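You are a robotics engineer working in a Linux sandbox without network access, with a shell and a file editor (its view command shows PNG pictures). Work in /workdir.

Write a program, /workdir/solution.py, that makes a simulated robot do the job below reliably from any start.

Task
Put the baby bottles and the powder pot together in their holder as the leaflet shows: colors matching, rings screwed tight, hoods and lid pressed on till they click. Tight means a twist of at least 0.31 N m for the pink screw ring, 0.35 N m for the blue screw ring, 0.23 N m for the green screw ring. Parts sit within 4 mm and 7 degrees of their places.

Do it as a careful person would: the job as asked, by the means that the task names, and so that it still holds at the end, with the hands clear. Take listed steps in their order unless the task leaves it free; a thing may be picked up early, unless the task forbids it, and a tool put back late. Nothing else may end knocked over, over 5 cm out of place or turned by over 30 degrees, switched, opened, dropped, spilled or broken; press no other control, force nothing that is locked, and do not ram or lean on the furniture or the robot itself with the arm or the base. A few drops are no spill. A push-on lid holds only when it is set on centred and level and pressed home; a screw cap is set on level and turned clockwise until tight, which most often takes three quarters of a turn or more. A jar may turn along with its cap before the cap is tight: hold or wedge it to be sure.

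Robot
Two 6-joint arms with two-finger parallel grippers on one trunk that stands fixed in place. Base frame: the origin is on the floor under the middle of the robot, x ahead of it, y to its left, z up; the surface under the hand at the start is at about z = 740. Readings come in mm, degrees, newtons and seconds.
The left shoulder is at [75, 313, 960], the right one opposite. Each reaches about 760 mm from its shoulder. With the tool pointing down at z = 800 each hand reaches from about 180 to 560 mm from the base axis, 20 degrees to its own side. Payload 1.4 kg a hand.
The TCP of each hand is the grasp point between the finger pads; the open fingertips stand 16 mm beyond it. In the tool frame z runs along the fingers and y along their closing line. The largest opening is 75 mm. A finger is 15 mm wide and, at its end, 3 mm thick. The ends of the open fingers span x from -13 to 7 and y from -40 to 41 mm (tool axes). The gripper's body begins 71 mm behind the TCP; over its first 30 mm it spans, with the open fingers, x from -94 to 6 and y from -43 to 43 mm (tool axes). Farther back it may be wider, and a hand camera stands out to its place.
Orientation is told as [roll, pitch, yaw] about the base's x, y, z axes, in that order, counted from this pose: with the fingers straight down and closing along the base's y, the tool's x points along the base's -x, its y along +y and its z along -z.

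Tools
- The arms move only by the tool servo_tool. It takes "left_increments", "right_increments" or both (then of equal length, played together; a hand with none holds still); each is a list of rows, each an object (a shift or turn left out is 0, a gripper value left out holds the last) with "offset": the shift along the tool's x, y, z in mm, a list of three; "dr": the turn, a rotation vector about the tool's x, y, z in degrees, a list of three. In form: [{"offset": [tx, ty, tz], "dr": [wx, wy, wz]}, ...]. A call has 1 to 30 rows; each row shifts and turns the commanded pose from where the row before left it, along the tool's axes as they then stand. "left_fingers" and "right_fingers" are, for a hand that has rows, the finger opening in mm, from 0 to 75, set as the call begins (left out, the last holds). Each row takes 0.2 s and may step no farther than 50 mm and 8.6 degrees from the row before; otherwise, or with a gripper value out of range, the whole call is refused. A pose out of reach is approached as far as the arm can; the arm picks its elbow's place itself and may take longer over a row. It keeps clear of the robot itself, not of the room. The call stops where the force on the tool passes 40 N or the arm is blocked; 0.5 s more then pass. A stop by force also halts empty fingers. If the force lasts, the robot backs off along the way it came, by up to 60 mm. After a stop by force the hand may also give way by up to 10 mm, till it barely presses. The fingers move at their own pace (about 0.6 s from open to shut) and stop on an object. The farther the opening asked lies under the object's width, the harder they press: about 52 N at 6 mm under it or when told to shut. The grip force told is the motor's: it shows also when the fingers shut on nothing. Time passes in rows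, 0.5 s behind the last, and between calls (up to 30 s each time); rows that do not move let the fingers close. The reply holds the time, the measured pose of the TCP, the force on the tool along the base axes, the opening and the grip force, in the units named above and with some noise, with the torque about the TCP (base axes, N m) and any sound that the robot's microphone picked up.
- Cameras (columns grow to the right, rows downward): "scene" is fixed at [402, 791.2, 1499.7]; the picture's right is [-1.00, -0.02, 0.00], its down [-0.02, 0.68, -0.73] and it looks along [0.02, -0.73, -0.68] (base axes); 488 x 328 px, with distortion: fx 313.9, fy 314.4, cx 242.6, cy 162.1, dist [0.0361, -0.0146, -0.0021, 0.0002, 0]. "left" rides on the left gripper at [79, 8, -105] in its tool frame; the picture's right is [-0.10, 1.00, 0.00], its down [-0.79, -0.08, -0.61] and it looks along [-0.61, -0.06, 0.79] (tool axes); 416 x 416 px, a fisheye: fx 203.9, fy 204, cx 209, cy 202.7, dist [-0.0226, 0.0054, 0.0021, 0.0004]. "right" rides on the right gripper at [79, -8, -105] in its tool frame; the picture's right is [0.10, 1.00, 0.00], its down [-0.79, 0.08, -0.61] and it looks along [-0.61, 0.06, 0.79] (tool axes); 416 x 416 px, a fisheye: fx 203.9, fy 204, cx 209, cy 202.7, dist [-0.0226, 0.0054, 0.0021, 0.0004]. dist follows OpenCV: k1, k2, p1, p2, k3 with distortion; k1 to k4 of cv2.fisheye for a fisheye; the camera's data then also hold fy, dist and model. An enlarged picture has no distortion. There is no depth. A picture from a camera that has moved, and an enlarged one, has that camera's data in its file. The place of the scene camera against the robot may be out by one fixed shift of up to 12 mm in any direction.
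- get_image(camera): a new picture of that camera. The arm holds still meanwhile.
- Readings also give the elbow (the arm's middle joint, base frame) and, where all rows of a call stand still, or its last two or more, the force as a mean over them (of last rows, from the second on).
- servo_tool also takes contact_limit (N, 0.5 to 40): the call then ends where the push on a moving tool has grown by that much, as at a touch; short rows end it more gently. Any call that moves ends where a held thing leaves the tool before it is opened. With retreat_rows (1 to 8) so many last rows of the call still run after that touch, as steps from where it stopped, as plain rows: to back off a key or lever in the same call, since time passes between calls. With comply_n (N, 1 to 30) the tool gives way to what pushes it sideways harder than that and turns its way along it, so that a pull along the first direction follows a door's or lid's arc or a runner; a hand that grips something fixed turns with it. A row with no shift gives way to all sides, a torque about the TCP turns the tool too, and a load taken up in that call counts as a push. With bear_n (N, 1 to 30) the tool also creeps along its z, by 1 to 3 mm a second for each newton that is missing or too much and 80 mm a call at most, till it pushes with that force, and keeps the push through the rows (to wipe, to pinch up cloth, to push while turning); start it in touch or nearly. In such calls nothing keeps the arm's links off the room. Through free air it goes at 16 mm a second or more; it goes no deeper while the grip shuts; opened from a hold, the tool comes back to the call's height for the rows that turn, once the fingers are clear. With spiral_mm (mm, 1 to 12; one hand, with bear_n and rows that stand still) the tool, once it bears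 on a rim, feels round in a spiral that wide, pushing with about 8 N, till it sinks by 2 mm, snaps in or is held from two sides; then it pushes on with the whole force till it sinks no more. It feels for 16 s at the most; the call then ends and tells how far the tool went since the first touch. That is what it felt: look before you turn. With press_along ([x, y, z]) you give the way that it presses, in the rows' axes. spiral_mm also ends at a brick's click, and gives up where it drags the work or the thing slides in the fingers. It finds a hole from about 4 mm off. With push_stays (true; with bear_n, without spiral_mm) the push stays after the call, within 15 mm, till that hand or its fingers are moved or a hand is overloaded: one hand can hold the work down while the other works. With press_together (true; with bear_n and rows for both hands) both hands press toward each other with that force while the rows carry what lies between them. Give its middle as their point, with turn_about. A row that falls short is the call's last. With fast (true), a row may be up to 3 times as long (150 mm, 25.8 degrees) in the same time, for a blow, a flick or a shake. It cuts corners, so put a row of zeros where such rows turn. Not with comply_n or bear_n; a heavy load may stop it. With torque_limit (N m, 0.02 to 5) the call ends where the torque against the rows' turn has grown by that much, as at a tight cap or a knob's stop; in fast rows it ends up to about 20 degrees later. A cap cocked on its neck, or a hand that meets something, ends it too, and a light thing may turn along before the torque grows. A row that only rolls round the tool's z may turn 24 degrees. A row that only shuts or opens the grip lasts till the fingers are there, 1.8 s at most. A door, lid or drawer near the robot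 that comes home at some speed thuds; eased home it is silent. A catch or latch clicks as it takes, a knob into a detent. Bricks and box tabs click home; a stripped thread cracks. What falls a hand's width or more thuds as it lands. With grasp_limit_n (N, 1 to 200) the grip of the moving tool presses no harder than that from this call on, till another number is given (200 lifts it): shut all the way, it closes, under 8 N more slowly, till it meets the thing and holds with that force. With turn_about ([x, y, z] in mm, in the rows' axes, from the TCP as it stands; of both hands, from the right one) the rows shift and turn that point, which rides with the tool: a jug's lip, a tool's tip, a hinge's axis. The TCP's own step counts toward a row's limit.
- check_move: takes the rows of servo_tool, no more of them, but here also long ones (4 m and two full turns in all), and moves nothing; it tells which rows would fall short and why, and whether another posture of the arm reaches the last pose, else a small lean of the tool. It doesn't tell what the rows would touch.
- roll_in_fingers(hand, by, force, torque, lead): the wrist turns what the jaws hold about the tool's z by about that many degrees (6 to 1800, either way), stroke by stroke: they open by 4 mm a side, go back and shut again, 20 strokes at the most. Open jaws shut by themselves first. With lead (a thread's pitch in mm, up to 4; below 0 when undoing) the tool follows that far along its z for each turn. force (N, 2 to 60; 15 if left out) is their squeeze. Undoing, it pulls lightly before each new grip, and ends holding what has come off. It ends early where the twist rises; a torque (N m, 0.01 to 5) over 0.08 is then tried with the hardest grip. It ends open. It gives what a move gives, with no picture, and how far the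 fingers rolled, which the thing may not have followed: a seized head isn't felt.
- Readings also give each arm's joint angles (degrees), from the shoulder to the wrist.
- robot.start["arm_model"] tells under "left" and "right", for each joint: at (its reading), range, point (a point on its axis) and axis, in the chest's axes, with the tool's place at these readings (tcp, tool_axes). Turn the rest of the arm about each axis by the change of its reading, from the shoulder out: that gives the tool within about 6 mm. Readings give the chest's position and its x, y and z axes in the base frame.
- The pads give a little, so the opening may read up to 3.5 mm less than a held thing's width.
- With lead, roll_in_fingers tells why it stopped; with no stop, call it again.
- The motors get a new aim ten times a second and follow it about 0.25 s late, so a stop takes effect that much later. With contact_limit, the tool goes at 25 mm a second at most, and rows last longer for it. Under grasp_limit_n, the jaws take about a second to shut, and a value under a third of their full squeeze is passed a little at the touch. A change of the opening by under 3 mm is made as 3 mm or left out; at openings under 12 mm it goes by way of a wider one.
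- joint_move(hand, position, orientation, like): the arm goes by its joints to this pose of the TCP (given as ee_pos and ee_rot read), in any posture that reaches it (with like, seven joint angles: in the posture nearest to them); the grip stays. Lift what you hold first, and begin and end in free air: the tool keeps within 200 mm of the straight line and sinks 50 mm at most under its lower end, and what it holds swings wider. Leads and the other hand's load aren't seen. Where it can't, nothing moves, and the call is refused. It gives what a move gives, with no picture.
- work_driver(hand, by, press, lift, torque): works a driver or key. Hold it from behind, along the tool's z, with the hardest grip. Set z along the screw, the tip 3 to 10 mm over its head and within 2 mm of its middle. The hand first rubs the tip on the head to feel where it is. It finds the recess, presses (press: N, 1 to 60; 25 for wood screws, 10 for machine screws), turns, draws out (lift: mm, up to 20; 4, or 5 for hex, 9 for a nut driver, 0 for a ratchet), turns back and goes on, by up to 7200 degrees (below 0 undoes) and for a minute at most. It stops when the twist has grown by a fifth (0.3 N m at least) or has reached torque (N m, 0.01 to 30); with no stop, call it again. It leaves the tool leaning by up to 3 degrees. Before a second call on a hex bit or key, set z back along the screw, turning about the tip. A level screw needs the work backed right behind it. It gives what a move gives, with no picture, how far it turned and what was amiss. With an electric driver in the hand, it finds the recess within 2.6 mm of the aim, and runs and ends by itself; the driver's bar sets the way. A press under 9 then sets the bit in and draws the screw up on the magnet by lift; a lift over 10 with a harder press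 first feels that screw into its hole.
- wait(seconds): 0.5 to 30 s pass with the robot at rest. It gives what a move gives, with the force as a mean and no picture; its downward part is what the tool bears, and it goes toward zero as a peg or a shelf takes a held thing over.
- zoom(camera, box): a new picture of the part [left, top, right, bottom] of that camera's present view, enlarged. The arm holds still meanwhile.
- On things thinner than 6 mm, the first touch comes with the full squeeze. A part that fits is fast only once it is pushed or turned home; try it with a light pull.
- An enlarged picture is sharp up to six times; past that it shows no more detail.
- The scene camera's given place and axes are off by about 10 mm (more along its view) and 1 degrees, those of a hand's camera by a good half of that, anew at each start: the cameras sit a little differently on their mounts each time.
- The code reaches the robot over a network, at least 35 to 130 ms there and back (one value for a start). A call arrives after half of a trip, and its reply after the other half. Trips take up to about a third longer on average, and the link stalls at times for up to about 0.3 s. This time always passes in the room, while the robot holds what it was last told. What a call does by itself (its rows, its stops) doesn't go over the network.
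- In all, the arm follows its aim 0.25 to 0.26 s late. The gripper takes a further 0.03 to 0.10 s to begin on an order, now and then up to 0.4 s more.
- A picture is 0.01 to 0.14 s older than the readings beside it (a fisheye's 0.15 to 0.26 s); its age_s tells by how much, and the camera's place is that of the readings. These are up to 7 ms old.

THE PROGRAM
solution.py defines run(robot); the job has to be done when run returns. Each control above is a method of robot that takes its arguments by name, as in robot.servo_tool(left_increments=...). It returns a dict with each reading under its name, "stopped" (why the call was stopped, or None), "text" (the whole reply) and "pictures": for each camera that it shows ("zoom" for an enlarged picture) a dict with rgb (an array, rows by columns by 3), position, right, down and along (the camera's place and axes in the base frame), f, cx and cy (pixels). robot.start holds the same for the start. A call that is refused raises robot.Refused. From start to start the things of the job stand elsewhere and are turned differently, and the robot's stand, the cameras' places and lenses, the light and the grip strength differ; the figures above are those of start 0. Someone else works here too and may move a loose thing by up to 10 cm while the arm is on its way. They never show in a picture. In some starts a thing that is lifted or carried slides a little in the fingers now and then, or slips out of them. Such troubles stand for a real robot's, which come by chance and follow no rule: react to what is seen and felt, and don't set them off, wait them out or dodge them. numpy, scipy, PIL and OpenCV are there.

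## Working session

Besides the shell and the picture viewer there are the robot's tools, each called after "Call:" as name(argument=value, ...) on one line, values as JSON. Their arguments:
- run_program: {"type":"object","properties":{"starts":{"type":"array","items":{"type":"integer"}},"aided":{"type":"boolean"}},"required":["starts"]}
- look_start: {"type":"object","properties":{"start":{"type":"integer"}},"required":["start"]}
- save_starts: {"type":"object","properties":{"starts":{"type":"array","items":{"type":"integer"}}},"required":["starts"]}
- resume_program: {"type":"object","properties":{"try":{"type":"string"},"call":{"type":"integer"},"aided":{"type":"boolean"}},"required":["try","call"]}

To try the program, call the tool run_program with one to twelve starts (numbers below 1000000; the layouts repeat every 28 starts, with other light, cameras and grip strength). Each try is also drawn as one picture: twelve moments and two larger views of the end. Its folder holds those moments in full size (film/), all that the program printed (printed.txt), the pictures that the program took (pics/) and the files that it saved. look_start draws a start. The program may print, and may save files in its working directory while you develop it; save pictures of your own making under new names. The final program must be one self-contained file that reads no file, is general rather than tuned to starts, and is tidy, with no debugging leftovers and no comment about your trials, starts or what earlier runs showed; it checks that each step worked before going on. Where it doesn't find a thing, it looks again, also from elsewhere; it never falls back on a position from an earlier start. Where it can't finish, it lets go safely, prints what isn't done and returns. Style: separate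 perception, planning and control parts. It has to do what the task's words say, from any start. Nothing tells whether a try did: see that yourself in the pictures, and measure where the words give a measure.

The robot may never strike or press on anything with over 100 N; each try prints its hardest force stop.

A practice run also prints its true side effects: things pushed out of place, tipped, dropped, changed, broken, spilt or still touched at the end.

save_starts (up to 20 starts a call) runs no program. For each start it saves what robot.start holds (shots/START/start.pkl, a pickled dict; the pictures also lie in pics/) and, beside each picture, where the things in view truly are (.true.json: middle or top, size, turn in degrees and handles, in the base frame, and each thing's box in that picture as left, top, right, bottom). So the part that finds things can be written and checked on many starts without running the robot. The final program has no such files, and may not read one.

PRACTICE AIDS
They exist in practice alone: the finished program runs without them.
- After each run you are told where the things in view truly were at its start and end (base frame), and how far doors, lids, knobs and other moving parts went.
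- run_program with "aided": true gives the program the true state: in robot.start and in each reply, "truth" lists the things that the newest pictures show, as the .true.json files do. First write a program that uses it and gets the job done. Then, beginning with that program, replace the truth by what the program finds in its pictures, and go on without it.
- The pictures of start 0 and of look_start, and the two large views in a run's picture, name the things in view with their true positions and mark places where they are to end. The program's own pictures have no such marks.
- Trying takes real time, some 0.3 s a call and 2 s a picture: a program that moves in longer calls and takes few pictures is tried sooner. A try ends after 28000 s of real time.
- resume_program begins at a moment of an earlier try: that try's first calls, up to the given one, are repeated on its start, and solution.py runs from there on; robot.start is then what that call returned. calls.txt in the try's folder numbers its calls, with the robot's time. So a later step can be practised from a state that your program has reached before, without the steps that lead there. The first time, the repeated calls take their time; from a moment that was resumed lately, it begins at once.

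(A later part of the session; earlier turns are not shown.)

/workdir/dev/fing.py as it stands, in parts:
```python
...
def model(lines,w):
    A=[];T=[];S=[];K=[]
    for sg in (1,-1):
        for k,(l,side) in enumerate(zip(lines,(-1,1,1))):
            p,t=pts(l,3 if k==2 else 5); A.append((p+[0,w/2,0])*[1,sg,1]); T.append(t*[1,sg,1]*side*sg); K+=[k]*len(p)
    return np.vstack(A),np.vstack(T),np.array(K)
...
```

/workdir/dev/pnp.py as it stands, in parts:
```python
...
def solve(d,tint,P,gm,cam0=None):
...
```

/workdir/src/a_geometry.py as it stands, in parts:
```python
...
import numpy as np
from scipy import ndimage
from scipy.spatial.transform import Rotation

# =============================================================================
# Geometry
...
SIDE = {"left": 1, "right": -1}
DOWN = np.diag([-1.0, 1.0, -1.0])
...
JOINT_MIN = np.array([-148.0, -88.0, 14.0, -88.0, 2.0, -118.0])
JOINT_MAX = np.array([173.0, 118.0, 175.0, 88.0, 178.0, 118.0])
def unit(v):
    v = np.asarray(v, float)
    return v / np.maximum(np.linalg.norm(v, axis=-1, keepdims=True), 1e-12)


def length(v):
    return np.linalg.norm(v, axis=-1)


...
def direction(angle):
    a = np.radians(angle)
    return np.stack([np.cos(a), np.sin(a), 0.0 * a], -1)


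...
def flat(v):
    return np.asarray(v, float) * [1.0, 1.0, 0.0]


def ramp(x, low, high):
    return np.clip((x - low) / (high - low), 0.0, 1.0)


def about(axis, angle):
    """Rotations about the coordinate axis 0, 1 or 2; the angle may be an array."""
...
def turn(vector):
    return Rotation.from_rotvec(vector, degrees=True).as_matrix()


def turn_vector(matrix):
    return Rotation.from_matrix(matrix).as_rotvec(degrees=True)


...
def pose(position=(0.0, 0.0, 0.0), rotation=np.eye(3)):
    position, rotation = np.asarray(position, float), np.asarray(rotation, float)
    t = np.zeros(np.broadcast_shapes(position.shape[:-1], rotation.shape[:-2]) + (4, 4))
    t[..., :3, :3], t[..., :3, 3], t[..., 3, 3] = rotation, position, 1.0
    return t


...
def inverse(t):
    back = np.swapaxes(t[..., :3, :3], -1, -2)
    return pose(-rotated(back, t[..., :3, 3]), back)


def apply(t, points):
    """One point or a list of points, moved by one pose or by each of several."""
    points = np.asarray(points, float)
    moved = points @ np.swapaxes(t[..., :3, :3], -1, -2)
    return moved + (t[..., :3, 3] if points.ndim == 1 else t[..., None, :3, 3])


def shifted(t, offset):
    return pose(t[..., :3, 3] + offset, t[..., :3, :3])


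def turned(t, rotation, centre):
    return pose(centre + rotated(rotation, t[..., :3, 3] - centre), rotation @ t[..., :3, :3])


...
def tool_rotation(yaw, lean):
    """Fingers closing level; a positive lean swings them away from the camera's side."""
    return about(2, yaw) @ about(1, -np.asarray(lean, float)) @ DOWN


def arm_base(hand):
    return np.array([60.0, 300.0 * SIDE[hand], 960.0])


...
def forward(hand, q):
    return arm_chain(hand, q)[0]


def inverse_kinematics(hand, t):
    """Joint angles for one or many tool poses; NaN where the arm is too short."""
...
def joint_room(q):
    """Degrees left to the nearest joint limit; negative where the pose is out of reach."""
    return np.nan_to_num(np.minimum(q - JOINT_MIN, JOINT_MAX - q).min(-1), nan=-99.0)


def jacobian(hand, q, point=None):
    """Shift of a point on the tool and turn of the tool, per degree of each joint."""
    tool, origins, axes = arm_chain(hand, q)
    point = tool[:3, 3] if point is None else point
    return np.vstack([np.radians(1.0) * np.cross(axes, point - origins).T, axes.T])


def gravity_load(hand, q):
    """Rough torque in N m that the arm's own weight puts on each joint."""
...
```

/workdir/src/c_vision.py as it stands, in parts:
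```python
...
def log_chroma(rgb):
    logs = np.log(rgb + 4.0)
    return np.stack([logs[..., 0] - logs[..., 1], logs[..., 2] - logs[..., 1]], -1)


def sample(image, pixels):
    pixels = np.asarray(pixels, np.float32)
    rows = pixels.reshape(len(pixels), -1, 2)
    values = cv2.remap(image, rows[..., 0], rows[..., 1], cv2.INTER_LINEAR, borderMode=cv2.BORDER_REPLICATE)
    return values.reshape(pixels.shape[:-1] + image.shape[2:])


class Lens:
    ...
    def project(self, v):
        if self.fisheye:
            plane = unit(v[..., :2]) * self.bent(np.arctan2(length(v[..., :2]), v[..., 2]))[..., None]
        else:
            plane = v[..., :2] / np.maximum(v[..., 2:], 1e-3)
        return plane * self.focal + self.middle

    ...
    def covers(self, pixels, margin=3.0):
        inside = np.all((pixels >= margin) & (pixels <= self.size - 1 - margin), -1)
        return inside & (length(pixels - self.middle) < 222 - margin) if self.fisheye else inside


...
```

View /workdir/view/a.png

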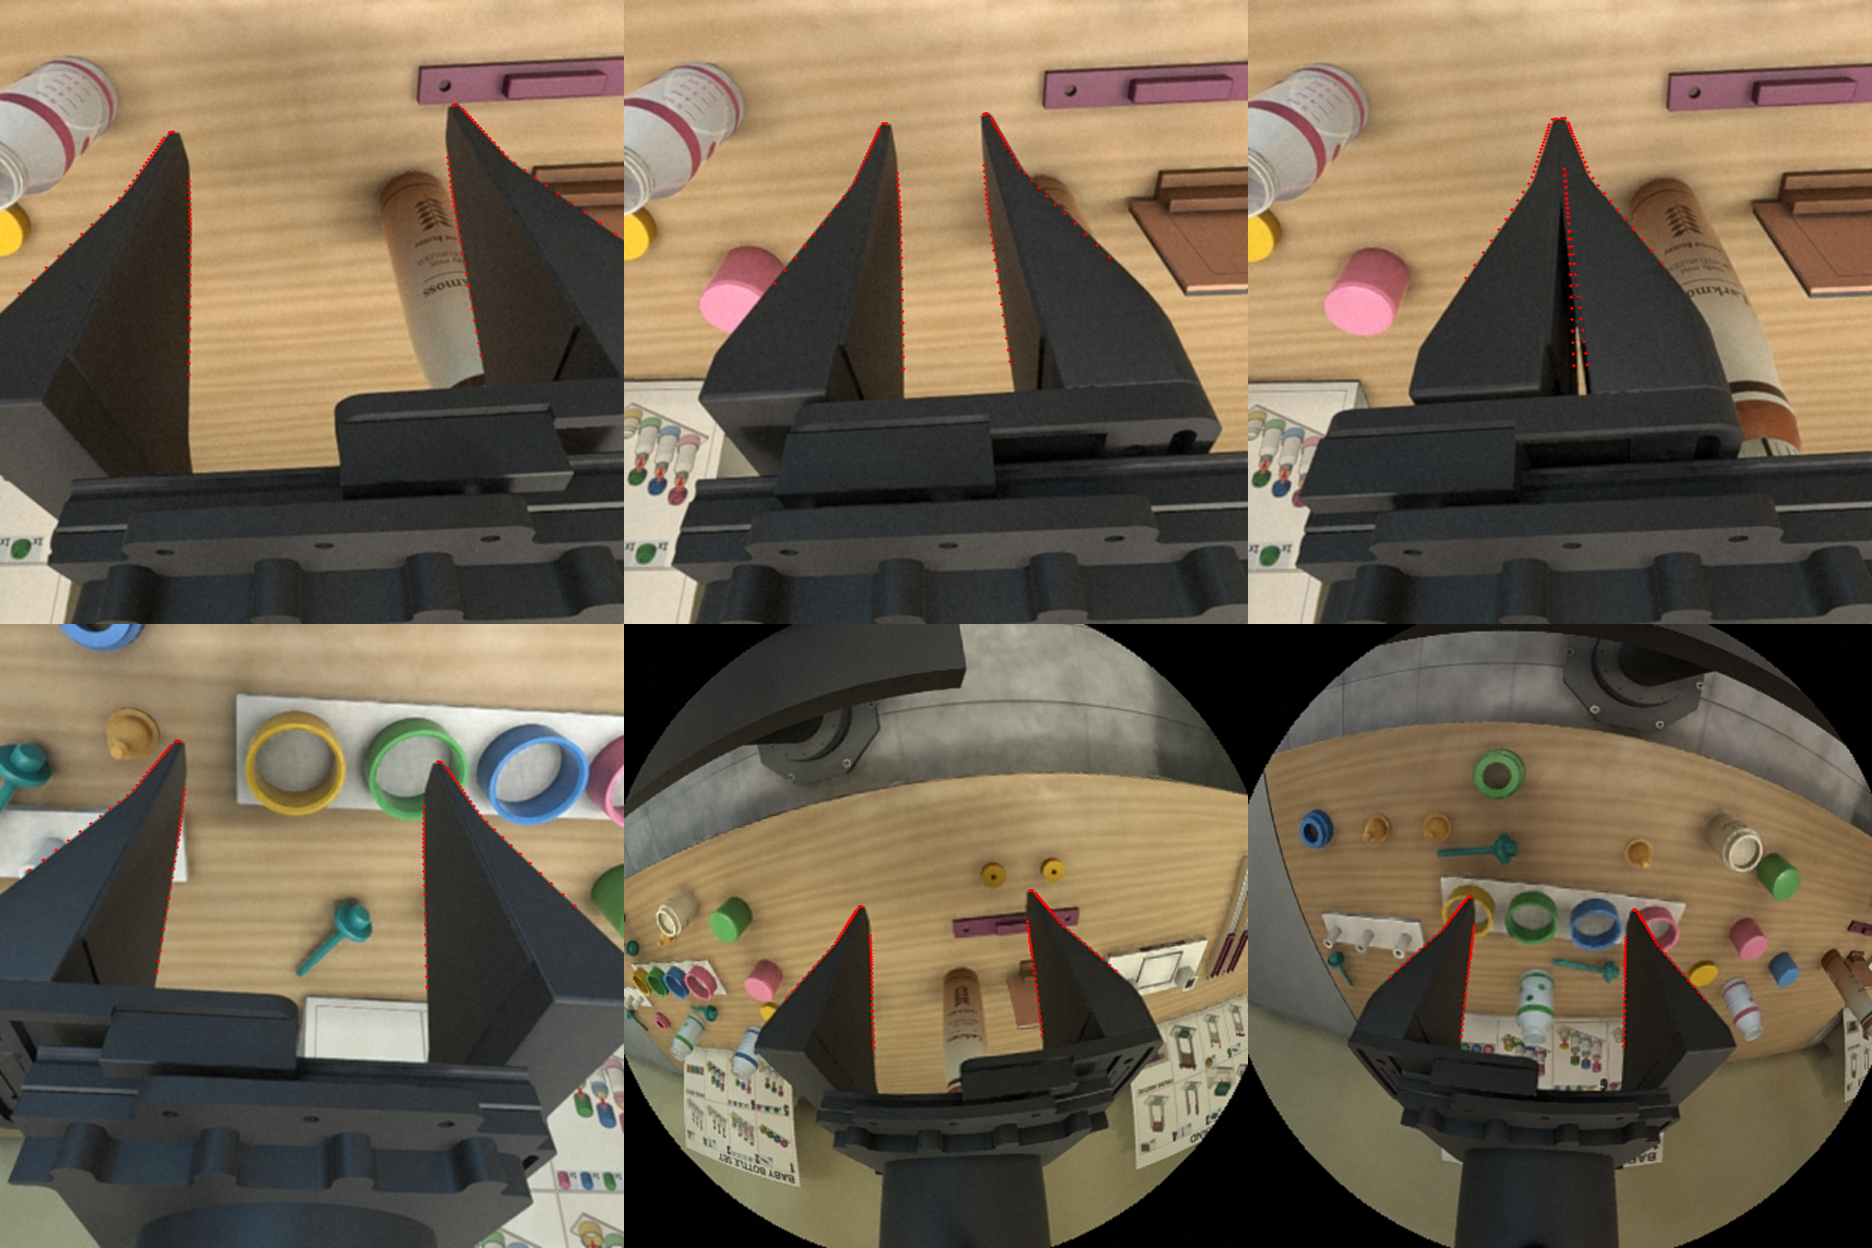

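```bash
cd /workdir && python3 - <<'EOF'
s=open('src/a_geometry.py').read()
s=s.replace("from scipy import ndimage\n","from scipy import ndimage\nfrom scipy.optimize import least_squares\nfrom scipy.spatial import ConvexHull\n")
open('src/a_geometry.py','w').write(s)
s=open('src/b_models.py').read()
s+='''

class Block:
    """A convex body, given by its corners."""

    def __init__(self, corners):
        self.corners = np.array(corners, float)
        self.planes = np.unique(ConvexHull(self.corners).equations.round(6), axis=0)

    def hit(self, eye, rays):
        toward = rays @ self.planes[:, :3].T
        t = -(self.planes[:, :3] @ eye + self.planes[:, 3]) / np.where(np.abs(toward) < 1e-9, 1e-9, toward)
        enter, leave = np.where(toward < 0, t, -np.inf).max(1), np.where(toward >= 0, t, np.inf).min(1)
        return np.where((enter < leave) & (enter > 0), enter, np.inf), np.zeros(len(rays), int)


def box(xs, ys, zs):
    return list(itertools.product(xs, ys, zs))


def along(corners, spacing):
    """Points about evenly spread along a polyline, with its direction at each."""
    corners = np.asarray(corners, float)
    points, tangents = [], []
    for a, b in zip(corners, corners[1:]):
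        count = max(1, int(round(length(b - a) / spacing)))
        points.append(a + np.outer((np.arange(count) + 0.5) / count, b - a))
        tangents.append(np.tile(unit(b - a), (count, 1)))
    return np.vstack(points), np.vstack(tangents)


# One finger in tool axes, with y counted outward from its pad. The edges are those that its camera sees.
FINGER_EDGES = ([(-45.3, 1.9, -30), (-35.1, 1.2, -19), (-25, 0.5, -8), (-17.8, 0, 0), (-13.4, 0, 5), (-7.9, 0, 12)],
                [(7.5, 0.5, 13), (7.5, 2, 13)],
                [(7.5, 2.5, 11), (7.7, 3.5, 4), (7.4, 5, -3), (7.4, 6.7, -13), (8.3, 12, -28), (8.2, 18.3, -43)])
FINGER_PIECES = (box([-8, 8], [-0.3, 3], [14]) + box([-30, 8], [-0.3, 7.2], [-13]),
                 box([-30, 8], [0, 7.2], [-13]) + box([-96, 9], [1, 28], [-58, -72]) + box([-96], [1, 12], [-46]))
PALM = (Block(box([-96, 10], [-48, 48], [-103, -62])), Block(box([-75, -12], [-32, 32], [-230, -100])))
FINGERTIP = 15.0
WIDEST = 75.0


def finger_points(points, opening):
    """Points of one finger as they lie on both fingers at an opening."""
    shifted_out = np.asarray(points, float) + opening / 2 * Y
    return np.vstack([shifted_out, shifted_out * [1, -1, 1]])


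def gripper_blocks(opening):
    pieces = [half for piece in FINGER_PIECES for half in np.split(finger_points(piece, opening), 2)]
    return [Block(piece) for piece in pieces] + list(PALM)
'''
open('src/b_models.py','w').write(s)
EOF
cat > src/d_calibration.py <<'EOF'


# =============================================================================
# Perception: where the hands and their cameras truly are
# =============================================================================

def camera_pose(data):
    u, _, v = np.linalg.svd(np.c_[data["right"], data["down"], data["along"]])
    return pose(data["position"], u @ v)


def wood_tint(pictures):
    """The table's colour in log-chroma, which stands in for a grey card."""
    rgb = np.vstack([cv2.GaussianBlur(p.astype(np.float32), (0, 0), 1).reshape(-1, 3) for p in pictures])
    chroma = log_chroma(rgb)
    warm = (np.abs(chroma[:, 0] - 0.27) < 0.19) & (np.abs(chroma[:, 1] + 0.42) < 0.28) & (rgb.mean(1) > 70)
    return np.median(chroma[warm], 0) if warm.sum() > 500 else WOOD_TINT


def fit_mount(nominal, shots):
    """The camera's pose on the tool, from pictures of the empty fingers given as (data, opening)."""
    points, tangents = (np.vstack(v) for v in zip(*(along(edge, 1.5) for edge in FINGER_EDGES)))
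    tangents = np.vstack([tangents, tangents * [-1, 1, -1]])
    views = [(Lens(data), cv2.GaussianBlur(data["rgb"].max(-1).astype(np.float32), (0, 0), 0.6),
              finger_points(points, opening)) for data, opening in shots]

    def mount(x):
        return pose(nominal[:3, 3] + x[:3], turn(x[3:]) @ nominal[:3, :3])

    def seen(x, lens, edge):
        pixels = lens.project(apply(inverse(mount(x)), edge))
        ahead = lens.project(apply(inverse(mount(x)), edge + 0.1 * tangents))
        return pixels, unit(ahead - pixels)[:, ::-1] * [1, -1]

    def contrast(x):
        lens, light, edge = views[0]
        pixels, normals = seen(x, lens, edge)
        inside, outside = (sample(light, (pixels + k * normals)[:, None]) + 10 for k in (-3, 3))
        return np.mean(np.log(outside / inside))

    shifts = box(np.arange(-14, 15, 2.0), np.arange(-14, 15, 2.0), np.arange(-15, 16, 5.0))
    x = max((np.r_[nominal[:3, :3] @ shift, 0, 0, 0] for shift in shifts), key=contrast)
    for reach in (8, 6, 4, 3, 3):
        found = []
        for lens, light, edge in views:
            pixels, normals = seen(x, lens, edge)
            offsets = np.arange(-reach - 1, reach + 1.01, 0.25)
            line = sample(light, pixels[:, None] + offsets[:, None] * normals[:, None])
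            rise = line[:, 8:] - line[:, :-8]
            best, rows = rise.argmax(1), np.arange(len(edge))
            weight = ramp(rise[rows, best], 12, 35) * (line[rows, np.maximum(best - 2, 0)] < 85) * lens.covers(pixels)
            found.append((pixels + offsets[best + 4][:, None] * normals, normals, weight / 0.7))

        def misfit(v):
            misses = [np.sum((seen(v, lens, edge)[0] - at) * normals, 1) * weight
                      for (lens, _, edge), (at, normals, weight) in zip(views, found)]
            return np.concatenate(misses + [v / [5, 5, 5, 0.4, 0.4, 0.4]])

        x = least_squares(misfit, x, loss="soft_l1").x
    return mount(x)


class ArmModel:
    """Turns joint readings into the tool's true pose and back.

    The errors are, in turn: joint offsets, joint sag per N m, the base's shift and lean, the tool's shift and lean.
    """
    USUAL = np.array([0, 0, 0, 0, 0, 0, 0, 0.03, 0, 0.3, 0, 0, 0, 0, 0, 0, 0, 0, 0, 0, 0, 0, 0, 0], float)
    SPREAD = np.array([0.7, 0.8, 1.2, 2.2, 2.2, 2.2, 0.01, 0.04, 0.15, 0.4, 0.5, 0.01,
                       10, 8, 5, 0.2, 0.4, 0.01, 1, 1, 2, 0.3, 0.3, 0.3])
    PLAY = np.array([0.16, 0.045, 0.025, 0.05, 0.06, 0.06])

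    def __init__(self, hand, mount):
        self.hand, self.mount = hand, mount
        self.errors = self.USUAL.copy()

    def joint_error(self, q, slack):
        return self.errors[:6] + self.errors[6:12] * gravity_load(self.hand, q) - self.PLAY * slack

    def ends(self):
        base = turned(pose(), turn(self.errors[15:18]), arm_base(self.hand))
        return shifted(base, self.errors[12:15]), pose(self.errors[18:21], turn(self.errors[21:24]))

    def tool(self, q, slack=0.0):
        base, tip = self.ends()
        return base @ forward(self.hand, q + self.joint_error(q, slack)) @ tip

    def joints(self, tool, slack=0.0):
        base, tip = self.ends()
        q = inverse_kinematics(self.hand, inverse(base) @ tool @ inverse(tip))
        return q - self.joint_error(q - self.errors[:6], slack)
EOF
cat > src/h_control.py <<'EOF'


# =============================================================================
# Control
# =============================================================================

def read_pose(reply, hand):
    rotation = Rotation.from_euler("xyz", reply[hand + "_ee_rot"], degrees=True).as_matrix()
    return pose(reply[hand + "_ee_pos"], rotation @ DOWN)


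def read_joints(reply, hand):
    """The joint angles, sharpened by the finer reading of the TCP."""
    q = np.delete(np.array(reply[hand + "_joint angles"], float), 2)
    told, reckoned = read_pose(reply, hand), forward(hand, q)
    miss = np.r_[told[:3, 3] - reckoned[:3, 3], turn_vector(told[:3, :3] @ reckoned[:3, :3].T)]
    weight = 1 / np.array([0.1, 0.1, 0.1, 0.07, 0.07, 0.07])
    slope = weight[:, None] * jacobian(hand, q)
    return q + np.linalg.solve(slope.T @ slope + np.eye(6) / 0.06 ** 2, slope.T @ (weight * miss))


def rows_between(poses):
    steps = inverse(poses[:-1]) @ poses[1:]
    return [{"offset": step[:3, 3].tolist(), "dr": turn_vector(step[:3, :3]).tolist()} for step in steps]


class Arm:
    """One arm with its readings. Friction makes each joint trail its command, which is made up for here."""

    def __init__(self, body, hand):
        self.body, self.hand = body, hand
        reply = body.reply
        self.command = read_pose(reply, hand)
        self.model = ArmModel(hand, inverse(self.command) @ camera_pose(reply["pictures"][hand]))
        self.tint = wood_tint([reply["pictures"][hand]["rgb"]])
        self.q = read_joints(reply, hand)
        self.slack = np.zeros(6)
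        self.trail = np.array([0.25, 0.7, 0.4, 0.55, 0.45, 0.5])
        self.droop = np.zeros(6)

    @property
    def tool(self):
        return self.model.tool(self.q, self.slack)

    @property
    def opening(self):
        return self.body.reply[self.hand + "_gripper_width"]

    @property
    def aim(self):
        """The joint angles that the motors are now told to hold."""
        q = inverse_kinematics(self.hand, self.command)
        return np.where(np.isnan(q), self.q, q)

    def commands(self, path):
        """Commanded poses that lead the joints through the path, and the way that each joint last moves."""
        ways, way, turning = [], np.zeros(6), self.q.copy()
        for q in path:
            moved = (np.abs(q - turning) > 0.12) | ((q - turning) * way > 0)
            way = np.where(moved, np.sign(q - turning), way)
            turning = np.where(moved, q, turning)
            ways.append(way)
        aims = np.clip(path + self.droop + self.trail * np.array(ways), JOINT_MIN, JOINT_MAX)
        return forward(self.hand, aims), way

    def note(self, reply, way=None):
        q = read_joints(reply, self.hand)
        self.slack = np.clip(self.slack + (q - self.q) / 0.3, -1, 1)
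        if way is not None:
            self.slack = np.where(way != 0, way, self.slack)
        self.q = q

    def learn(self, way):
        surprise = np.clip(self.aim - self.q - self.droop - self.trail * way, -0.8, 0.8) * (way != 0)
        self.droop += 0.15 * surprise
        self.trail = np.clip(self.trail + 0.15 * surprise * way, 0.1, 1.3)


class Body:
    """The robot's controls, with the state of both arms kept up to date."""

    def __init__(self, robot):
        self.robot, self.reply = robot, robot.start
        self.arms = {hand: Arm(self, hand) for hand in SIDE}

    def call(self, control, ways=None, **arguments):
        reply = getattr(self.robot, control)(**arguments)
        if "left_ee_pos" in reply:
            self.reply = reply
            for hand, arm in self.arms.items():
                arm.note(reply, (ways or {}).get(hand))
        return reply

    def play(self, commands, ways=None, **options):
        """Plays lists of commanded poses, one list for each moving hand; tells why it stopped, if it did."""
        count = max(len(poses) for poses in commands.values())
        for first in range(0, count, 30):
            for hand, poses in commands.items():
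                arm = self.arms[hand]
                part = poses[np.minimum(np.arange(first, min(first + 30, count)), len(poses) - 1)]
                options[hand + "_increments"] = rows_between(np.concatenate([arm.command[None], part]))
                arm.command = part[-1]
            stopped = self.call("servo_tool", ways, **options)["stopped"]
            if stopped:
                for hand in commands:
                    self.arms[hand].command = read_pose(self.reply, hand)
                return stopped
        return None

    def move(self, routes, speed=36.0, **options):
        """Moves each hand through its list of joint angles, easing in and out."""
        commands, ways = {}, {}
        for hand, route in routes.items():
            arm = self.arms[hand]
            commands[hand], ways[hand] = arm.commands(paced(hand, np.vstack([arm.q, route]), speed))
        stopped = self.play(commands, ways, **options)
        if not stopped:
            for hand in routes:
                self.arms[hand].learn(ways[hand])
        return stopped


def paced(hand, route, speed):
    """Joint angles along a route, one set for each row of at most speed mm."""
    knots = np.linspace(0, len(route) - 1, 24 * (len(route) - 1) + 1)
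    fine = np.stack([np.interp(knots, np.arange(len(route)), column) for column in route.T], 1)
    poses = forward(hand, fine)
    steps = inverse(poses[:-1]) @ poses[1:]
    cost = np.maximum(length(steps[:, :3, 3]), 6.0 * length(turn_vector(steps[:, :3, :3])))
    done = np.r_[0, np.cumsum(cost + 1e-6)]
    count = int(np.ceil(done[-1] / speed))
    count += min(count - 1, 2)
    pace = np.minimum(np.minimum(np.arange(1, count + 1), np.arange(count, 0, -1)), 3.0)
    marks = np.cumsum(pace) / pace.sum() * done[-1]
    return np.stack([np.interp(marks, done, column) for column in fine.T], 1)
EOF
cat > dev/build.sh <<'EOF'
#!/bin/bash
# usage: build.sh [extra files]
cd /workdir; cat src/[a-y]_*.py "$@" > solution.py; python3 -c "import ast;ast.parse(open('solution.py').read())" && wc -l solution.py
EOF
chmod +x dev/build.sh
cat > exp/e6.py <<'EOF'

import pickle
np.set_printoptions(precision=2,suppress=True,linewidth=200)
# azimuth, reach of the TCP, height, lean of the wrist, roll
SURVEY=[(0,300,1020,35,0),(38,400,1110,72,0),(36,330,1010,28,-75),(10,470,1040,42,80),(0,380,1130,78,0),(-10,470,1040,42,-80),(-36,330,1010,28,75),(-38,400,1110,72,0),(-18,560,1110,68,0),(18,560,1110,68,0)]
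def spose(h,az,r,z,lean,roll):
    R=tool_rotation(az,lean)@about(2,roll); p=flat(arm_base(h))+r*direction(az)+z*Z
    return inverse_kinematics(h,pose(p,R))
def run(robot):
    b=Body(robot); L=[]
    def keep(h,tag,pic):
        a=b.arms[h]; L.append(dict(h=h,tag=tag,pic=pic,q=a.q,slack=a.slack,w=a.opening,aim=a.aim))
    for h in SIDE: keep(h,'start',robot.start['pictures'][h])
    for i,v in enumerate(SURVEY):
        Q={h:spose(h,*v) for h in SIDE}
        st=b.move({h:[Q[h]] for h in SIDE})
        if st: print(st)
        if i==0:
            for w in (75,24):
                b.play({h:b.arms[h].command[None].repeat(3,0) for h in SIDE},left_fingers=w,right_fingers=w)
                for h in SIDE: keep(h,'finger',b.call('zoom',camera=h,box=[95,115,325,345])['pictures']['zoom'])
            b.play({h:b.arms[h].command[None].repeat(2,0) for h in SIDE},left_fingers=4,right_fingers=4)
        for h in SIDE: keep(h,'survey',b.call('get_image',camera=h)['pictures'][h]); L[-1]['goal']=Q[h]
    pickle.dump(L,open('log.pkl','wb'))
EOF
dev/build.sh exp/e6.py; python3 - <<'EOF'
exec(open('/workdir/solution.py').read())
for v in SURVEY:
    for h in SIDE:
        q=spose(h,*v); T=forward(h,q); print(v,h,q,joint_room(q).round(),apply(T,[88,0,-118]).round(),T[:3,3].round())
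EOF
```

```text
816 solution.py
(0, 300, 1020, 35, 0) left [ -0.   -15.93 113.27  47.66  90.     0.  ] 40.0 [ 220.  300. 1066.] [ 360.  300. 1020.]
(0, 300, 1020, 35, 0) right [  0.   -15.93 113.27  47.66  90.    -0.  ] 40.0 [ 220. -300. 1066.] [ 360. -300. 1020.]
(38, 400, 1110, 72, 0) left [-38.   -19.16 119.12   8.04  90.    -0.  ] 56.0 [ 265.  460. 1063.] [ 375.  546. 1110.]
(38, 400, 1110, 72, 0) right [ 38.   -19.16 119.12   8.04  90.     0.  ] 56.0 [ 265. -140. 1063.] [ 375.  -54. 1110.]
(36, 330, 1010, 28, -75) left [-45.21  -8.96 111.15  50.12  85.69  66.85] 38.0 [ 316.  381. 1103.] [ 327.  494. 1010.]
(36, 330, 1010, 28, -75) right [ 45.21  -8.96 111.15  50.12  94.31 -66.85] 38.0 [ 316. -219. 1103.] [ 327. -106. 1010.]
(10, 470, 1040, 42, 80) left [ -3.22   9.91  92.99  35.3   94.53 -74.95] 43.0 [ 419.  451. 1117.] [ 523.  382. 1040.]
(10, 470, 1040, 42, 80) right [ 3.22  9.91 92.99 35.3  85.47 74.95] 43.0 [ 419. -149. 1117.] [ 523. -218. 1040.]
(0, 380, 1130, 78, 0) left [ -0.   -26.25 124.04   4.21  90.     0.  ] 51.0 [ 306.  300. 1068.] [ 440.  300. 1130.]
(0, 380, 1130, 78, 0) right [  0.   -26.25 124.04   4.21  90.    -0.  ] 51.0 [ 306. -300. 1068.] [ 440. -300. 1130.]
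(-10, 470, 1040, 42, -80) left [ 3.22  9.91 92.99 35.3  85.47 74.95] 43.0 [ 419.  149. 1117.] [ 523.  218. 1040.]
(-10, 470, 1040, 42, -80) right [ -3.22   9.91  92.99  35.3   94.53 -74.95] 43.0 [ 419. -451. 1117.] [ 523. -382. 1040.]
(-36, 330, 1010, 28, 75) left [ 45.21  -8.96 111.15  50.12  94.31 -66.85] 38.0 [ 316.  219. 1103.] [ 327.  106. 1010.]
(-36, 330, 1010, 28, 75) right [-45.21  -8.96 111.15  50.12  85.69  66.85] 38.0 [ 316. -381. 1103.] [ 327. -494. 1010.]
(-38, 400, 1110, 72, 0) left [ 38.   -19.16 119.12   8.04  90.     0.  ] 56.0 [ 265.  140. 1063.] [ 375.   54. 1110.]
(-38, 400, 1110, 72, 0) right [-38.   -19.16 119.12   8.04  90.    -0.  ] 56.0 [ 265. -460. 1063.] [ 375. -546. 1110.]
(-18, 560, 1110, 68, 0) left [18.   18.38 78.48 15.14 90.   -0.  ] 64.0 [ 457.  171. 1073.] [ 593.  127. 1110.]
(-18, 560, 1110, 68, 0) right [-18.    18.38  78.48  15.14  90.     0.  ] 64.0 [ 457. -429. 1073.] [ 593. -473. 1110.]
(18, 560, 1110, 68, 0) left [-18.    18.38  78.48  15.14  90.     0.  ] 64.0 [ 457.  429. 1073.] [ 593.  473. 1110.]
(18, 560, 1110, 68, 0) right [18.   18.38 78.48 15.14 90.   -0.  ] 64.0 [ 457. -171. 1073.] [ 593. -127. 1110.]
```

```bash
cd /workdir && ls src exp && tail -25 solution.py | head -8
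```

```text
exp:
e1.py
e2.py
e3.py
e4.py
e5.py
e6.py

src:
a_geometry.py
b_models.py
c_vision.py
d_calibration.py
h_control.py
    return np.stack([np.interp(marks, done, column) for column in fine.T], 1)

import pickle
np.set_printoptions(precision=2,suppress=True,linewidth=200)
# azimuth, reach of the TCP, height, lean of the wrist, roll
SURVEY=[(0,300,1020,35,0),(38,400,1110,72,0),(36,330,1010,28,-75),(10,470,1040,42,80),(0,380,1130,78,0),(-10,470,1040,42,-80),(-36,330,1010,28,75),(-38,400,1110,72,0),(-18,560,1110,68,0),(18,560,1110,68,0)]
def spose(h,az,r,z,lean,roll):
    R=tool_rotation(az,lean)@about(2,roll); p=flat(arm_base(h))+r*direction(az)+z*Z
```

Call:
run_program(starts=[0,2,7,8,9,11,20,24], aided=true)

```text
start 0: the program ran to its end; ended at 47 s after 39 calls; force stops 0; side effects: none; picture: runs/010_start0/film.png
truly, at the start (base frame, mm): bottle holder middle [600.0, 23.0, 757.0], turned -66.0 degrees; pink baby bottle middle [633.0, 255.0, 796.0], turned 160.0 degrees; vent tube middle [409.0, -47.0, 752.0], turned 4.0 degrees; rubber teat middle [674.0, -373.0, 758.0], turned 14.0 degrees; blue baby bottle middle [395.0, 67.0, 796.0], turned 125.0 degrees; vent tube middle [371.0, -323.0, 752.0], turned 7.0 degrees; rubber teat middle [345.0, -61.0, 758.0], turned -119.0 degrees; green baby bottle middle [533.0, 301.0, 796.0], turned -98.0 degrees; vent tube middle [421.0, -395.0, 752.0], turned -19.0 degrees; rubber teat middle [720.0, -191.0, 758.0], turned -131.0 degrees; milk powder pot middle [536.0, 406.0, 770.0], turned -33.0 degrees; pink screw ring middle [448.0, -148.0, 751.0], turned -165.0 degrees; pink bottle hood middle [390.0, 429.0, 762.0], turned 141.0 degrees; blue screw ring middle [342.0,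 -149.0, 751.0], turned -34.0 degrees; blue bottle hood middle [446.0, 303.0, 762.0], turned -9.0 degrees; green screw ring middle [448.0, -256.0, 751.0], turned 102.0 degrees
truly, at the end (base frame, mm): bottle holder middle [600.0, 23.0, 757.0], turned -66.0 degrees; pink baby bottle middle [633.0, 255.0, 796.0], turned 160.0 degrees; vent tube middle [409.0, -47.0, 752.0], turned 4.0 degrees; rubber teat middle [674.0, -373.0, 758.0], turned 14.0 degrees; blue baby bottle middle [395.0, 67.0, 796.0], turned 125.0 degrees; rubber teat middle [345.0, -61.0, 758.0], turned -119.0 degrees; green baby bottle middle [533.0, 301.0, 796.0], turned -98.0 degrees; rubber teat middle [720.0, -191.0, 758.0], turned -131.0 degrees; milk powder pot middle [536.0, 406.0, 770.0], turned -33.0 degrees; pink bottle hood middle [390.0, 429.0, 762.0], turned 141.0 degrees; blue screw ring middle [342.0, -149.0, 751.0], turned -34.0 degrees; blue bottle hood middle [446.0, 303.0, 762.0], turned -9.0 degrees; green bottle hood middle [726.0, 341.0, 762.0], turned -103.0 degrees; pot lid middle [448.0, 198.0, 746.0], turned 104.0 degrees; cocoa spray button middle [569.0, 600.0, 952.0], slid to -0.0 (shut 0.0, open 4.0); cocoa spray collar middle [569.0, 600.0, 937.0], turned to 0.0 degrees (shut 0.0, open 35.0)
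truly, parts that move: cocoa spray button slides from 0 (shut) to 4 (open) mm: -0 at the start, -0 to -0 on the way, -0 at the end; cocoa spray collar turns from 0 (shut) to 35 (open) degrees: 0 at the start, 0 to 0 on the way, 0 at the end

start 2: the program ran to its end; ended at 46 s after 39 calls; force stops 0; side effects: none; picture: runs/010_start2/film.png
truly, at the start (base frame, mm): bottle holder middle [460.0, 12.0, 757.0], turned -89.0 degrees; pink baby bottle middle [360.0, 172.0, 796.0], turned 95.0 degrees; vent tube middle [591.0, -400.0, 752.0], turned 7.0 degrees; rubber teat middle [557.0, -181.0, 758.0], turned -104.0 degrees; blue baby bottle middle [352.0, -50.0, 796.0], turned 70.0 degrees; vent tube middle [459.0, -330.0, 752.0], turned -79.0 degrees; rubber teat middle [334.0, -320.0, 758.0], turned -177.0 degrees; green baby bottle middle [553.0, 429.0, 796.0], turned -143.0 degrees; vent tube middle [385.0, -177.0, 752.0], turned 57.0 degrees; rubber teat middle [294.0, -132.0, 758.0], turned -20.0 degrees; milk powder pot middle [477.0, 237.0, 770.0], turned -9.0 degrees; pink screw ring middle [581.0, -41.0, 751.0], turned -2.0 degrees; pink bottle hood middle [331.0, 439.0, 762.0], turned -29.0 degrees; blue screw ring middle [328.0, -237.0, 751.0], turned -63.0 degrees; blue bottle hood middle [322.0, 247.0, 762.0], turned 16.0 degrees; green screw ring middle [453.0, -429.0, 751.0], turned -172.0 degrees
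truly, at the end (base frame, mm): bottle holder middle [460.0, 12.0, 757.0], turned -89.0 degrees; pink baby bottle middle [360.0, 172.0, 796.0], turned 95.0 degrees; vent tube middle [591.0, -400.0, 752.0], turned 7.0 degrees; rubber teat middle [557.0, -181.0, 758.0], turned -104.0 degrees; blue baby bottle middle [352.0, -50.0, 796.0], turned 70.0 degrees; vent tube middle [459.0, -330.0, 752.0], turned -79.0 degrees; rubber teat middle [334.0, -320.0, 758.0], turned -177.0 degrees; green baby bottle middle [553.0, 429.0, 796.0], turned -143.0 degrees; vent tube middle [385.0, -177.0, 752.0], turned 57.0 degrees; rubber teat middle [294.0, -132.0, 758.0], turned -20.0 degrees; milk powder pot middle [477.0, 237.0, 770.0], turned -9.0 degrees; pink screw ring middle [581.0, -41.0, 751.0], turned -2.0 degrees; pink bottle hood middle [331.0, 439.0, 762.0], turned -29.0 degrees; blue screw ring middle [328.0, -237.0, 751.0], turned -63.0 degrees; green screw ring middle [453.0, -429.0, 751.0], turned -172.0 degrees; green bottle hood middle [318.0, 63.0, 762.0], turned 37.0 degrees

start 7: the program ran to its end; ended at 47 s after 39 calls; force stops 0; side effects: none; picture: runs/010_start7/film.png
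truly, at the start (base frame, mm): bottle holder middle [732.0, -46.0, 757.0], turned -104.0 degrees; pink baby bottle middle [585.0, -9.0, 796.0], turned 23.0 degrees; vent tube middle [542.0, -186.0, 752.0], turned -97.0 degrees; rubber teat middle [485.0, -372.0, 758.0], turned -41.0 degrees; blue baby bottle middle [536.0, 331.0, 796.0], turned 24.0 degrees; vent tube middle [800.0, -290.0, 752.0], turned -128.0 degrees; rubber teat middle [610.0, -385.0, 758.0], turned -98.0 degrees; green baby bottle middle [651.0, 272.0, 796.0], turned -148.0 degrees; vent tube middle [499.0, -287.0, 752.0], turned 39.0 degrees; rubber teat middle [616.0, -485.0, 758.0], turned 87.0 degrees; milk powder pot middle [532.0, 202.0, 770.0], turned -24.0 degrees; pink screw ring middle [463.0, -111.0, 751.0], turned -1.0 degrees; pink bottle hood middle [446.0, 265.0, 762.0], turned -79.0 degrees; blue screw ring middle [516.0, -475.0, 751.0], turned 115.0 degrees; blue bottle hood middle [499.0, -24.0, 762.0], turned -127.0 degrees; green screw ring middle [577.0, -288.0, 751.0], turned -63.0 degrees
truly, at the end (base frame, mm): bottle holder middle [732.0, -46.0, 757.0], turned -104.0 degrees; pink baby bottle middle [585.0, -9.0, 796.0], turned 23.0 degrees; vent tube middle [542.0, -186.0, 752.0], turned -97.0 degrees; blue baby bottle middle [536.0, 331.0, 796.0], turned 24.0 degrees; vent tube middle [800.0, -290.0, 752.0], turned -128.0 degrees; rubber teat middle [610.0, -385.0, 758.0], turned -98.0 degrees; green baby bottle middle [651.0, 272.0, 796.0], turned -148.0 degrees; vent tube middle [499.0, -287.0, 752.0], turned 39.0 degrees; rubber teat middle [616.0, -485.0, 758.0], turned 87.0 degrees; milk powder pot middle [532.0, 202.0, 770.0], turned -24.0 degrees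; pink screw ring middle [463.0, -111.0, 751.0], turned -1.0 degrees; pink bottle hood middle [446.0, 265.0, 762.0], turned -79.0 degrees; blue screw ring middle [516.0, -475.0, 751.0], turned 115.0 degrees; blue bottle hood middle [499.0, -24.0, 762.0], turned -127.0 degrees; green screw ring middle [577.0, -288.0, 751.0], turned -63.0 degrees; green bottle hood middle [495.0, 90.0, 762.0], turned -101.0 degrees

start 8: the program ran to its end; ended at 48 s after 39 calls; force stops 0; side effects: none; picture: runs/010_start8/film.png
truly, at the start (base frame, mm): bottle holder middle [410.0, -128.0, 757.0], turned -88.0 degrees; pink baby bottle middle [434.0, 183.0, 796.0], turned 178.0 degrees; vent tube middle [469.0, -521.0, 756.0], turned -96.0 degrees; rubber teat middle [320.0, -58.0, 758.0], turned -122.0 degrees; blue baby bottle middle [537.0, 233.0, 796.0], turned -177.0 degrees; vent tube middle [230.0, -509.0, 752.0], turned 8.0 degrees; rubber teat middle [234.0, -235.0, 758.0], turned -69.0 degrees; green baby bottle middle [521.0, -50.0, 796.0], turned -141.0 degrees; vent tube middle [356.0, -355.0, 752.0], turned 36.0 degrees; rubber teat middle [316.0, -495.0, 758.0], turned 90.0 degrees; milk powder pot middle [581.0, 99.0, 770.0], turned 103.0 degrees; pink screw ring middle [306.0, -151.0, 751.0], turned -19.0 degrees; pink bottle hood middle [420.0, 97.0, 762.0], turned -115.0 degrees; blue screw ring middle [310.0, -242.0, 751.0], turned -157.0 degrees; blue bottle hood middle [294.0, 125.0, 762.0], turned -166.0 degrees; green screw ring middle [267.0, -391.0, 751.0], turned -53.0 degrees
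truly, at the end (base frame, mm): bottle holder middle [410.0, -128.0, 757.0], turned -88.0 degrees; pink baby bottle middle [434.0, 183.0, 796.0], turned 178.0 degrees; vent tube middle [469.0, -521.0, 756.0], turned -96.0 degrees; rubber teat middle [320.0, -58.0, 758.0], turned -122.0 degrees; blue baby bottle middle [537.0, 233.0, 796.0], turned -177.0 degrees; vent tube middle [230.0, -509.0, 752.0], turned 8.0 degrees; rubber teat middle [234.0, -235.0, 758.0], turned -69.0 degrees; green baby bottle middle [521.0, -50.0, 796.0], turned -141.0 degrees; vent tube middle [356.0, -355.0, 752.0], turned 36.0 degrees; rubber teat middle [316.0, -495.0, 758.0], turned 90.0 degrees; milk powder pot middle [581.0, 99.0, 770.0], turned 103.0 degrees; pink screw ring middle [306.0, -151.0, 751.0], turned -19.0 degrees; pink bottle hood middle [420.0, 97.0, 762.0], turned -115.0 degrees; blue screw ring middle [310.0, -242.0, 751.0], turned -157.0 degrees; blue bottle hood middle [294.0, 125.0, 762.0], turned -166.0 degrees; green screw ring middle [267.0, -391.0, 751.0], turned -53.0 degrees

start 9: the program ran to its end; ended at 47 s after 39 calls; force stops 0; side effects: none; picture: runs/010_start9/film.png
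truly, at the start (base frame, mm): bottle holder middle [414.0, 205.0, 757.0], turned 0.0 degrees; pink baby bottle middle [359.0, 442.0, 796.0], turned -100.0 degrees; vent tube middle [502.0, -107.0, 800.0], turned -142.0 degrees; rubber teat middle [317.0, -171.0, 758.0], turned -104.0 degrees; blue baby bottle middle [551.0, 302.0, 796.0], turned 93.0 degrees; vent tube middle [229.0, 47.0, 752.0], turned -21.0 degrees; rubber teat middle [356.0, -1.0, 758.0], turned -106.0 degrees; green baby bottle middle [541.0, 598.0, 796.0], turned 64.0 degrees; vent tube middle [566.0, -245.0, 752.0], turned 154.0 degrees; rubber teat middle [417.0, 2.0, 758.0], turned -155.0 degrees; milk powder pot middle [550.0, 513.0, 770.0], turned 98.0 degrees; pink screw ring middle [340.0, 332.0, 751.0], turned 33.0 degrees; pink bottle hood middle [325.0, 554.0, 762.0], turned 9.0 degrees; blue screw ring middle [382.0, 92.0, 751.0], turned 96.0 degrees; blue bottle hood middle [376.0, 688.0, 762.0], turned 70.0 degrees; green screw ring middle [645.0, -104.0, 751.0], turned 106.0 degrees
truly, at the end (base frame, mm): bottle holder middle [414.0, 205.0, 757.0], turned 0.0 degrees; pink baby bottle middle [359.0, 442.0, 796.0], turned -100.0 degrees; vent tube middle [502.0, -107.0, 800.0], turned -142.0 degrees; rubber teat middle [317.0, -171.0, 758.0], turned -104.0 degrees; blue baby bottle middle [551.0, 302.0, 796.0], turned 93.0 degrees; vent tube middle [229.0, 47.0, 752.0], turned -21.0 degrees; rubber teat middle [356.0, -1.0, 758.0], turned -106.0 degrees; green baby bottle middle [541.0, 598.0, 796.0], turned 64.0 degrees; vent tube middle [566.0, -245.0, 752.0], turned 154.0 degrees; rubber teat middle [417.0, 2.0, 758.0], turned -155.0 degrees; pink screw ring middle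 [340.0, 332.0, 751.0], turned 33.0 degrees; pink bottle hood middle [325.0, 554.0, 762.0], turned 9.0 degrees; blue screw ring middle [382.0, 92.0, 751.0], turned 96.0 degrees; blue bottle hood middle [376.0, 688.0, 762.0], turned 70.0 degrees; green screw ring middle [645.0, -104.0, 751.0], turned 106.0 degrees; pot lid middle [457.0, 601.0, 746.0], turned -72.0 degrees

start 11: the program ran to its end; ended at 50 s after 39 calls; force stops 0; side effects: none; picture: runs/010_start11/film.png
truly, at the start (base frame, mm): bottle holder middle [566.0, 30.0, 757.0], turned -91.0 degrees; pink baby bottle middle [720.0, 413.0, 796.0], turned 9.0 degrees; vent tube middle [671.0, -362.0, 752.0], turned -117.0 degrees; rubber teat middle [424.0, -233.0, 758.0], turned -31.0 degrees; blue baby bottle middle [441.0, 161.0, 796.0], turned -152.0 degrees; vent tube middle [412.0, -403.0, 752.0], turned 109.0 degrees; rubber teat middle [414.0, -171.0, 758.0], turned 66.0 degrees; green baby bottle middle [672.0, 247.0, 796.0], turned 60.0 degrees; vent tube middle [471.0, -59.0, 752.0], turned 17.0 degrees; rubber teat middle [494.0, -405.0, 758.0], turned 123.0 degrees; milk powder pot middle [731.0, 114.0, 770.0], turned -175.0 degrees; pink screw ring middle [391.0, 64.0, 751.0], turned 150.0 degrees; pink bottle hood middle [443.0, 386.0, 762.0], turned 2.0 degrees; blue screw ring middle [781.0, -264.0, 751.0], turned 176.0 degrees; blue bottle hood middle [541.0, 301.0, 762.0], turned -42.0 degrees; green screw ring middle [517.0, -206.0, 751.0], turned 48.0 degrees
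truly, at the end (base frame, mm): bottle holder middle [566.0, 30.0, 757.0], turned -91.0 degrees; pink baby bottle middle [720.0, 413.0, 796.0], turned 9.0 degrees; vent tube middle [671.0, -362.0, 752.0], turned -117.0 degrees; rubber teat middle [424.0, -233.0, 758.0], turned -31.0 degrees; blue baby bottle middle [441.0, 161.0, 796.0], turned -152.0 degrees; vent tube middle [412.0, -403.0, 752.0], turned 109.0 degrees; rubber teat middle [414.0, -171.0, 758.0], turned 66.0 degrees; green baby bottle middle [672.0, 247.0, 796.0], turned 60.0 degrees; vent tube middle [471.0, -59.0, 752.0], turned 17.0 degrees; rubber teat middle [494.0, -405.0, 758.0], turned 123.0 degrees; milk powder pot middle [731.0, 114.0, 770.0], turned -175.0 degrees; pink bottle hood middle [443.0, 386.0, 762.0], turned 2.0 degrees; blue screw ring middle [781.0, -264.0, 751.0], turned 176.0 degrees; blue bottle hood middle [541.0, 301.0, 762.0], turned -42.0 degrees; green screw ring middle [517.0, -206.0, 751.0], turned 48.0 degrees; green bottle hood middle [396.0, -46.0, 762.0], turned -98.0 degrees

start 20: the program ran to its end; ended at 46 s after 39 calls; force stops 0; side effects: none; picture: runs/010_start20/film.png
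truly, at the start (base frame, mm): bottle holder middle [393.0, -203.0, 757.0], turned -89.0 degrees; pink baby bottle middle [376.0, 174.0, 796.0], turned -142.0 degrees; vent tube middle [565.0, -282.0, 752.0], turned -114.0 degrees; rubber teat middle [244.0, -109.0, 758.0], turned 109.0 degrees; blue baby bottle middle [345.0, 16.0, 796.0], turned -98.0 degrees; vent tube middle [441.0, -524.0, 756.0], turned -123.0 degrees; rubber teat middle [389.0, -434.0, 758.0], turned 12.0 degrees; green baby bottle middle [290.0, 112.0, 796.0], turned -101.0 degrees; vent tube middle [564.0, -497.0, 752.0], turned -172.0 degrees; rubber teat middle [321.0, -574.0, 758.0], turned -122.0 degrees; milk powder pot middle [515.0, -174.0, 770.0], turned 19.0 degrees; pink screw ring middle [595.0, -593.0, 751.0], turned 151.0 degrees; pink bottle hood middle [523.0, 172.0, 762.0], turned -131.0 degrees; blue screw ring middle [308.0, -444.0, 751.0], turned 37.0 degrees; blue bottle hood middle [266.0, 12.0, 762.0], turned -115.0 degrees; green screw ring middle [272.0, -333.0, 751.0], turned 86.0 degrees
truly, at the end (base frame, mm): bottle holder middle [393.0, -203.0, 757.0], turned -89.0 degrees; pink baby bottle middle [376.0, 174.0, 796.0], turned -142.0 degrees; vent tube middle [565.0, -282.0, 752.0], turned -114.0 degrees; rubber teat middle [244.0, -109.0, 758.0], turned 109.0 degrees; blue baby bottle middle [345.0, 16.0, 796.0], turned -98.0 degrees; vent tube middle [441.0, -524.0, 756.0], turned -123.0 degrees; rubber teat middle [389.0, -434.0, 758.0], turned 12.0 degrees; green baby bottle middle [290.0, 112.0, 796.0], turned -101.0 degrees; vent tube middle [564.0, -497.0, 752.0], turned -172.0 degrees; rubber teat middle [321.0, -574.0, 758.0], turned -122.0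 degrees; milk powder pot middle [515.0, -174.0, 770.0], turned 19.0 degrees; pink screw ring middle [595.0, -593.0, 751.0], turned 151.0 degrees; pink bottle hood middle [523.0, 172.0, 762.0], turned -131.0 degrees; blue screw ring middle [308.0, -444.0, 751.0], turned 37.0 degrees; blue bottle hood middle [266.0, 12.0, 762.0], turned -115.0 degrees; green screw ring middle [272.0, -333.0, 751.0], turned 86.0 degrees

start 24: the program ran to its end; ended at 47 s after 39 calls; force stops 0; side effects: none; picture: runs/010_start24/film.png
truly, at the start (base frame, mm): bottle holder middle [534.0, 120.0, 757.0], turned -90.0 degrees; pink baby bottle middle [779.0, 335.0, 796.0], turned -55.0 degrees; vent tube middle [653.0, -117.0, 752.0], turned 0.0 degrees; rubber teat middle [681.0, 39.0, 758.0], turned -45.0 degrees; blue baby bottle middle [656.0, 176.0, 796.0], turned 80.0 degrees; vent tube middle [321.0, 3.0, 752.0], turned 1.0 degrees; rubber teat middle [427.0, -194.0, 758.0], turned -89.0 degrees; green baby bottle middle [391.0, 217.0, 796.0], turned 128.0 degrees; vent tube middle [370.0, -297.0, 752.0], turned 60.0 degrees; rubber teat middle [435.0, 22.0, 758.0], turned -179.0 degrees; milk powder pot middle [577.0, 542.0, 770.0], turned 78.0 degrees; pink screw ring middle [389.0, 112.0, 751.0], turned -74.0 degrees; pink bottle hood middle [501.0, 371.0, 762.0], turned -69.0 degrees; blue screw ring middle [510.0, -272.0, 751.0], turned 171.0 degrees; blue bottle hood middle [628.0, 320.0, 762.0], turned -152.0 degrees; green screw ring middle [410.0, -85.0, 751.0], turned -174.0 degrees
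truly, at the end (base frame, mm): bottle holder middle [534.0, 120.0, 757.0], turned -90.0 degrees; pink baby bottle middle [779.0, 335.0, 796.0], turned -55.0 degrees; vent tube middle [653.0, -117.0, 752.0], turned 0.0 degrees; rubber teat middle [681.0, 39.0, 758.0], turned -45.0 degrees; blue baby bottle middle [656.0, 176.0, 796.0], turned 80.0 degrees; vent tube middle [321.0, 3.0, 752.0], turned 1.0 degrees; rubber teat middle [427.0, -194.0, 758.0], turned -89.0 degrees; green baby bottle middle [391.0, 217.0, 796.0], turned 128.0 degrees; vent tube middle [370.0, -297.0, 752.0], turned 60.0 degrees; rubber teat middle [435.0, 22.0, 758.0], turned -179.0 degrees; milk powder pot middle [577.0, 542.0, 770.0], turned 78.0 degrees; pink screw ring middle [389.0, 112.0, 751.0], turned -74.0 degrees; pink bottle hood middle [501.0, 371.0, 762.0], turned -69.0 degrees; blue screw ring middle [510.0, -272.0, 751.0], turned 171.0 degrees; blue bottle hood middle [628.0, 320.0, 762.0], turned -152.0 degrees; green screw ring middle [410.0, -85.0, 751.0], turned -174.0 degrees
```

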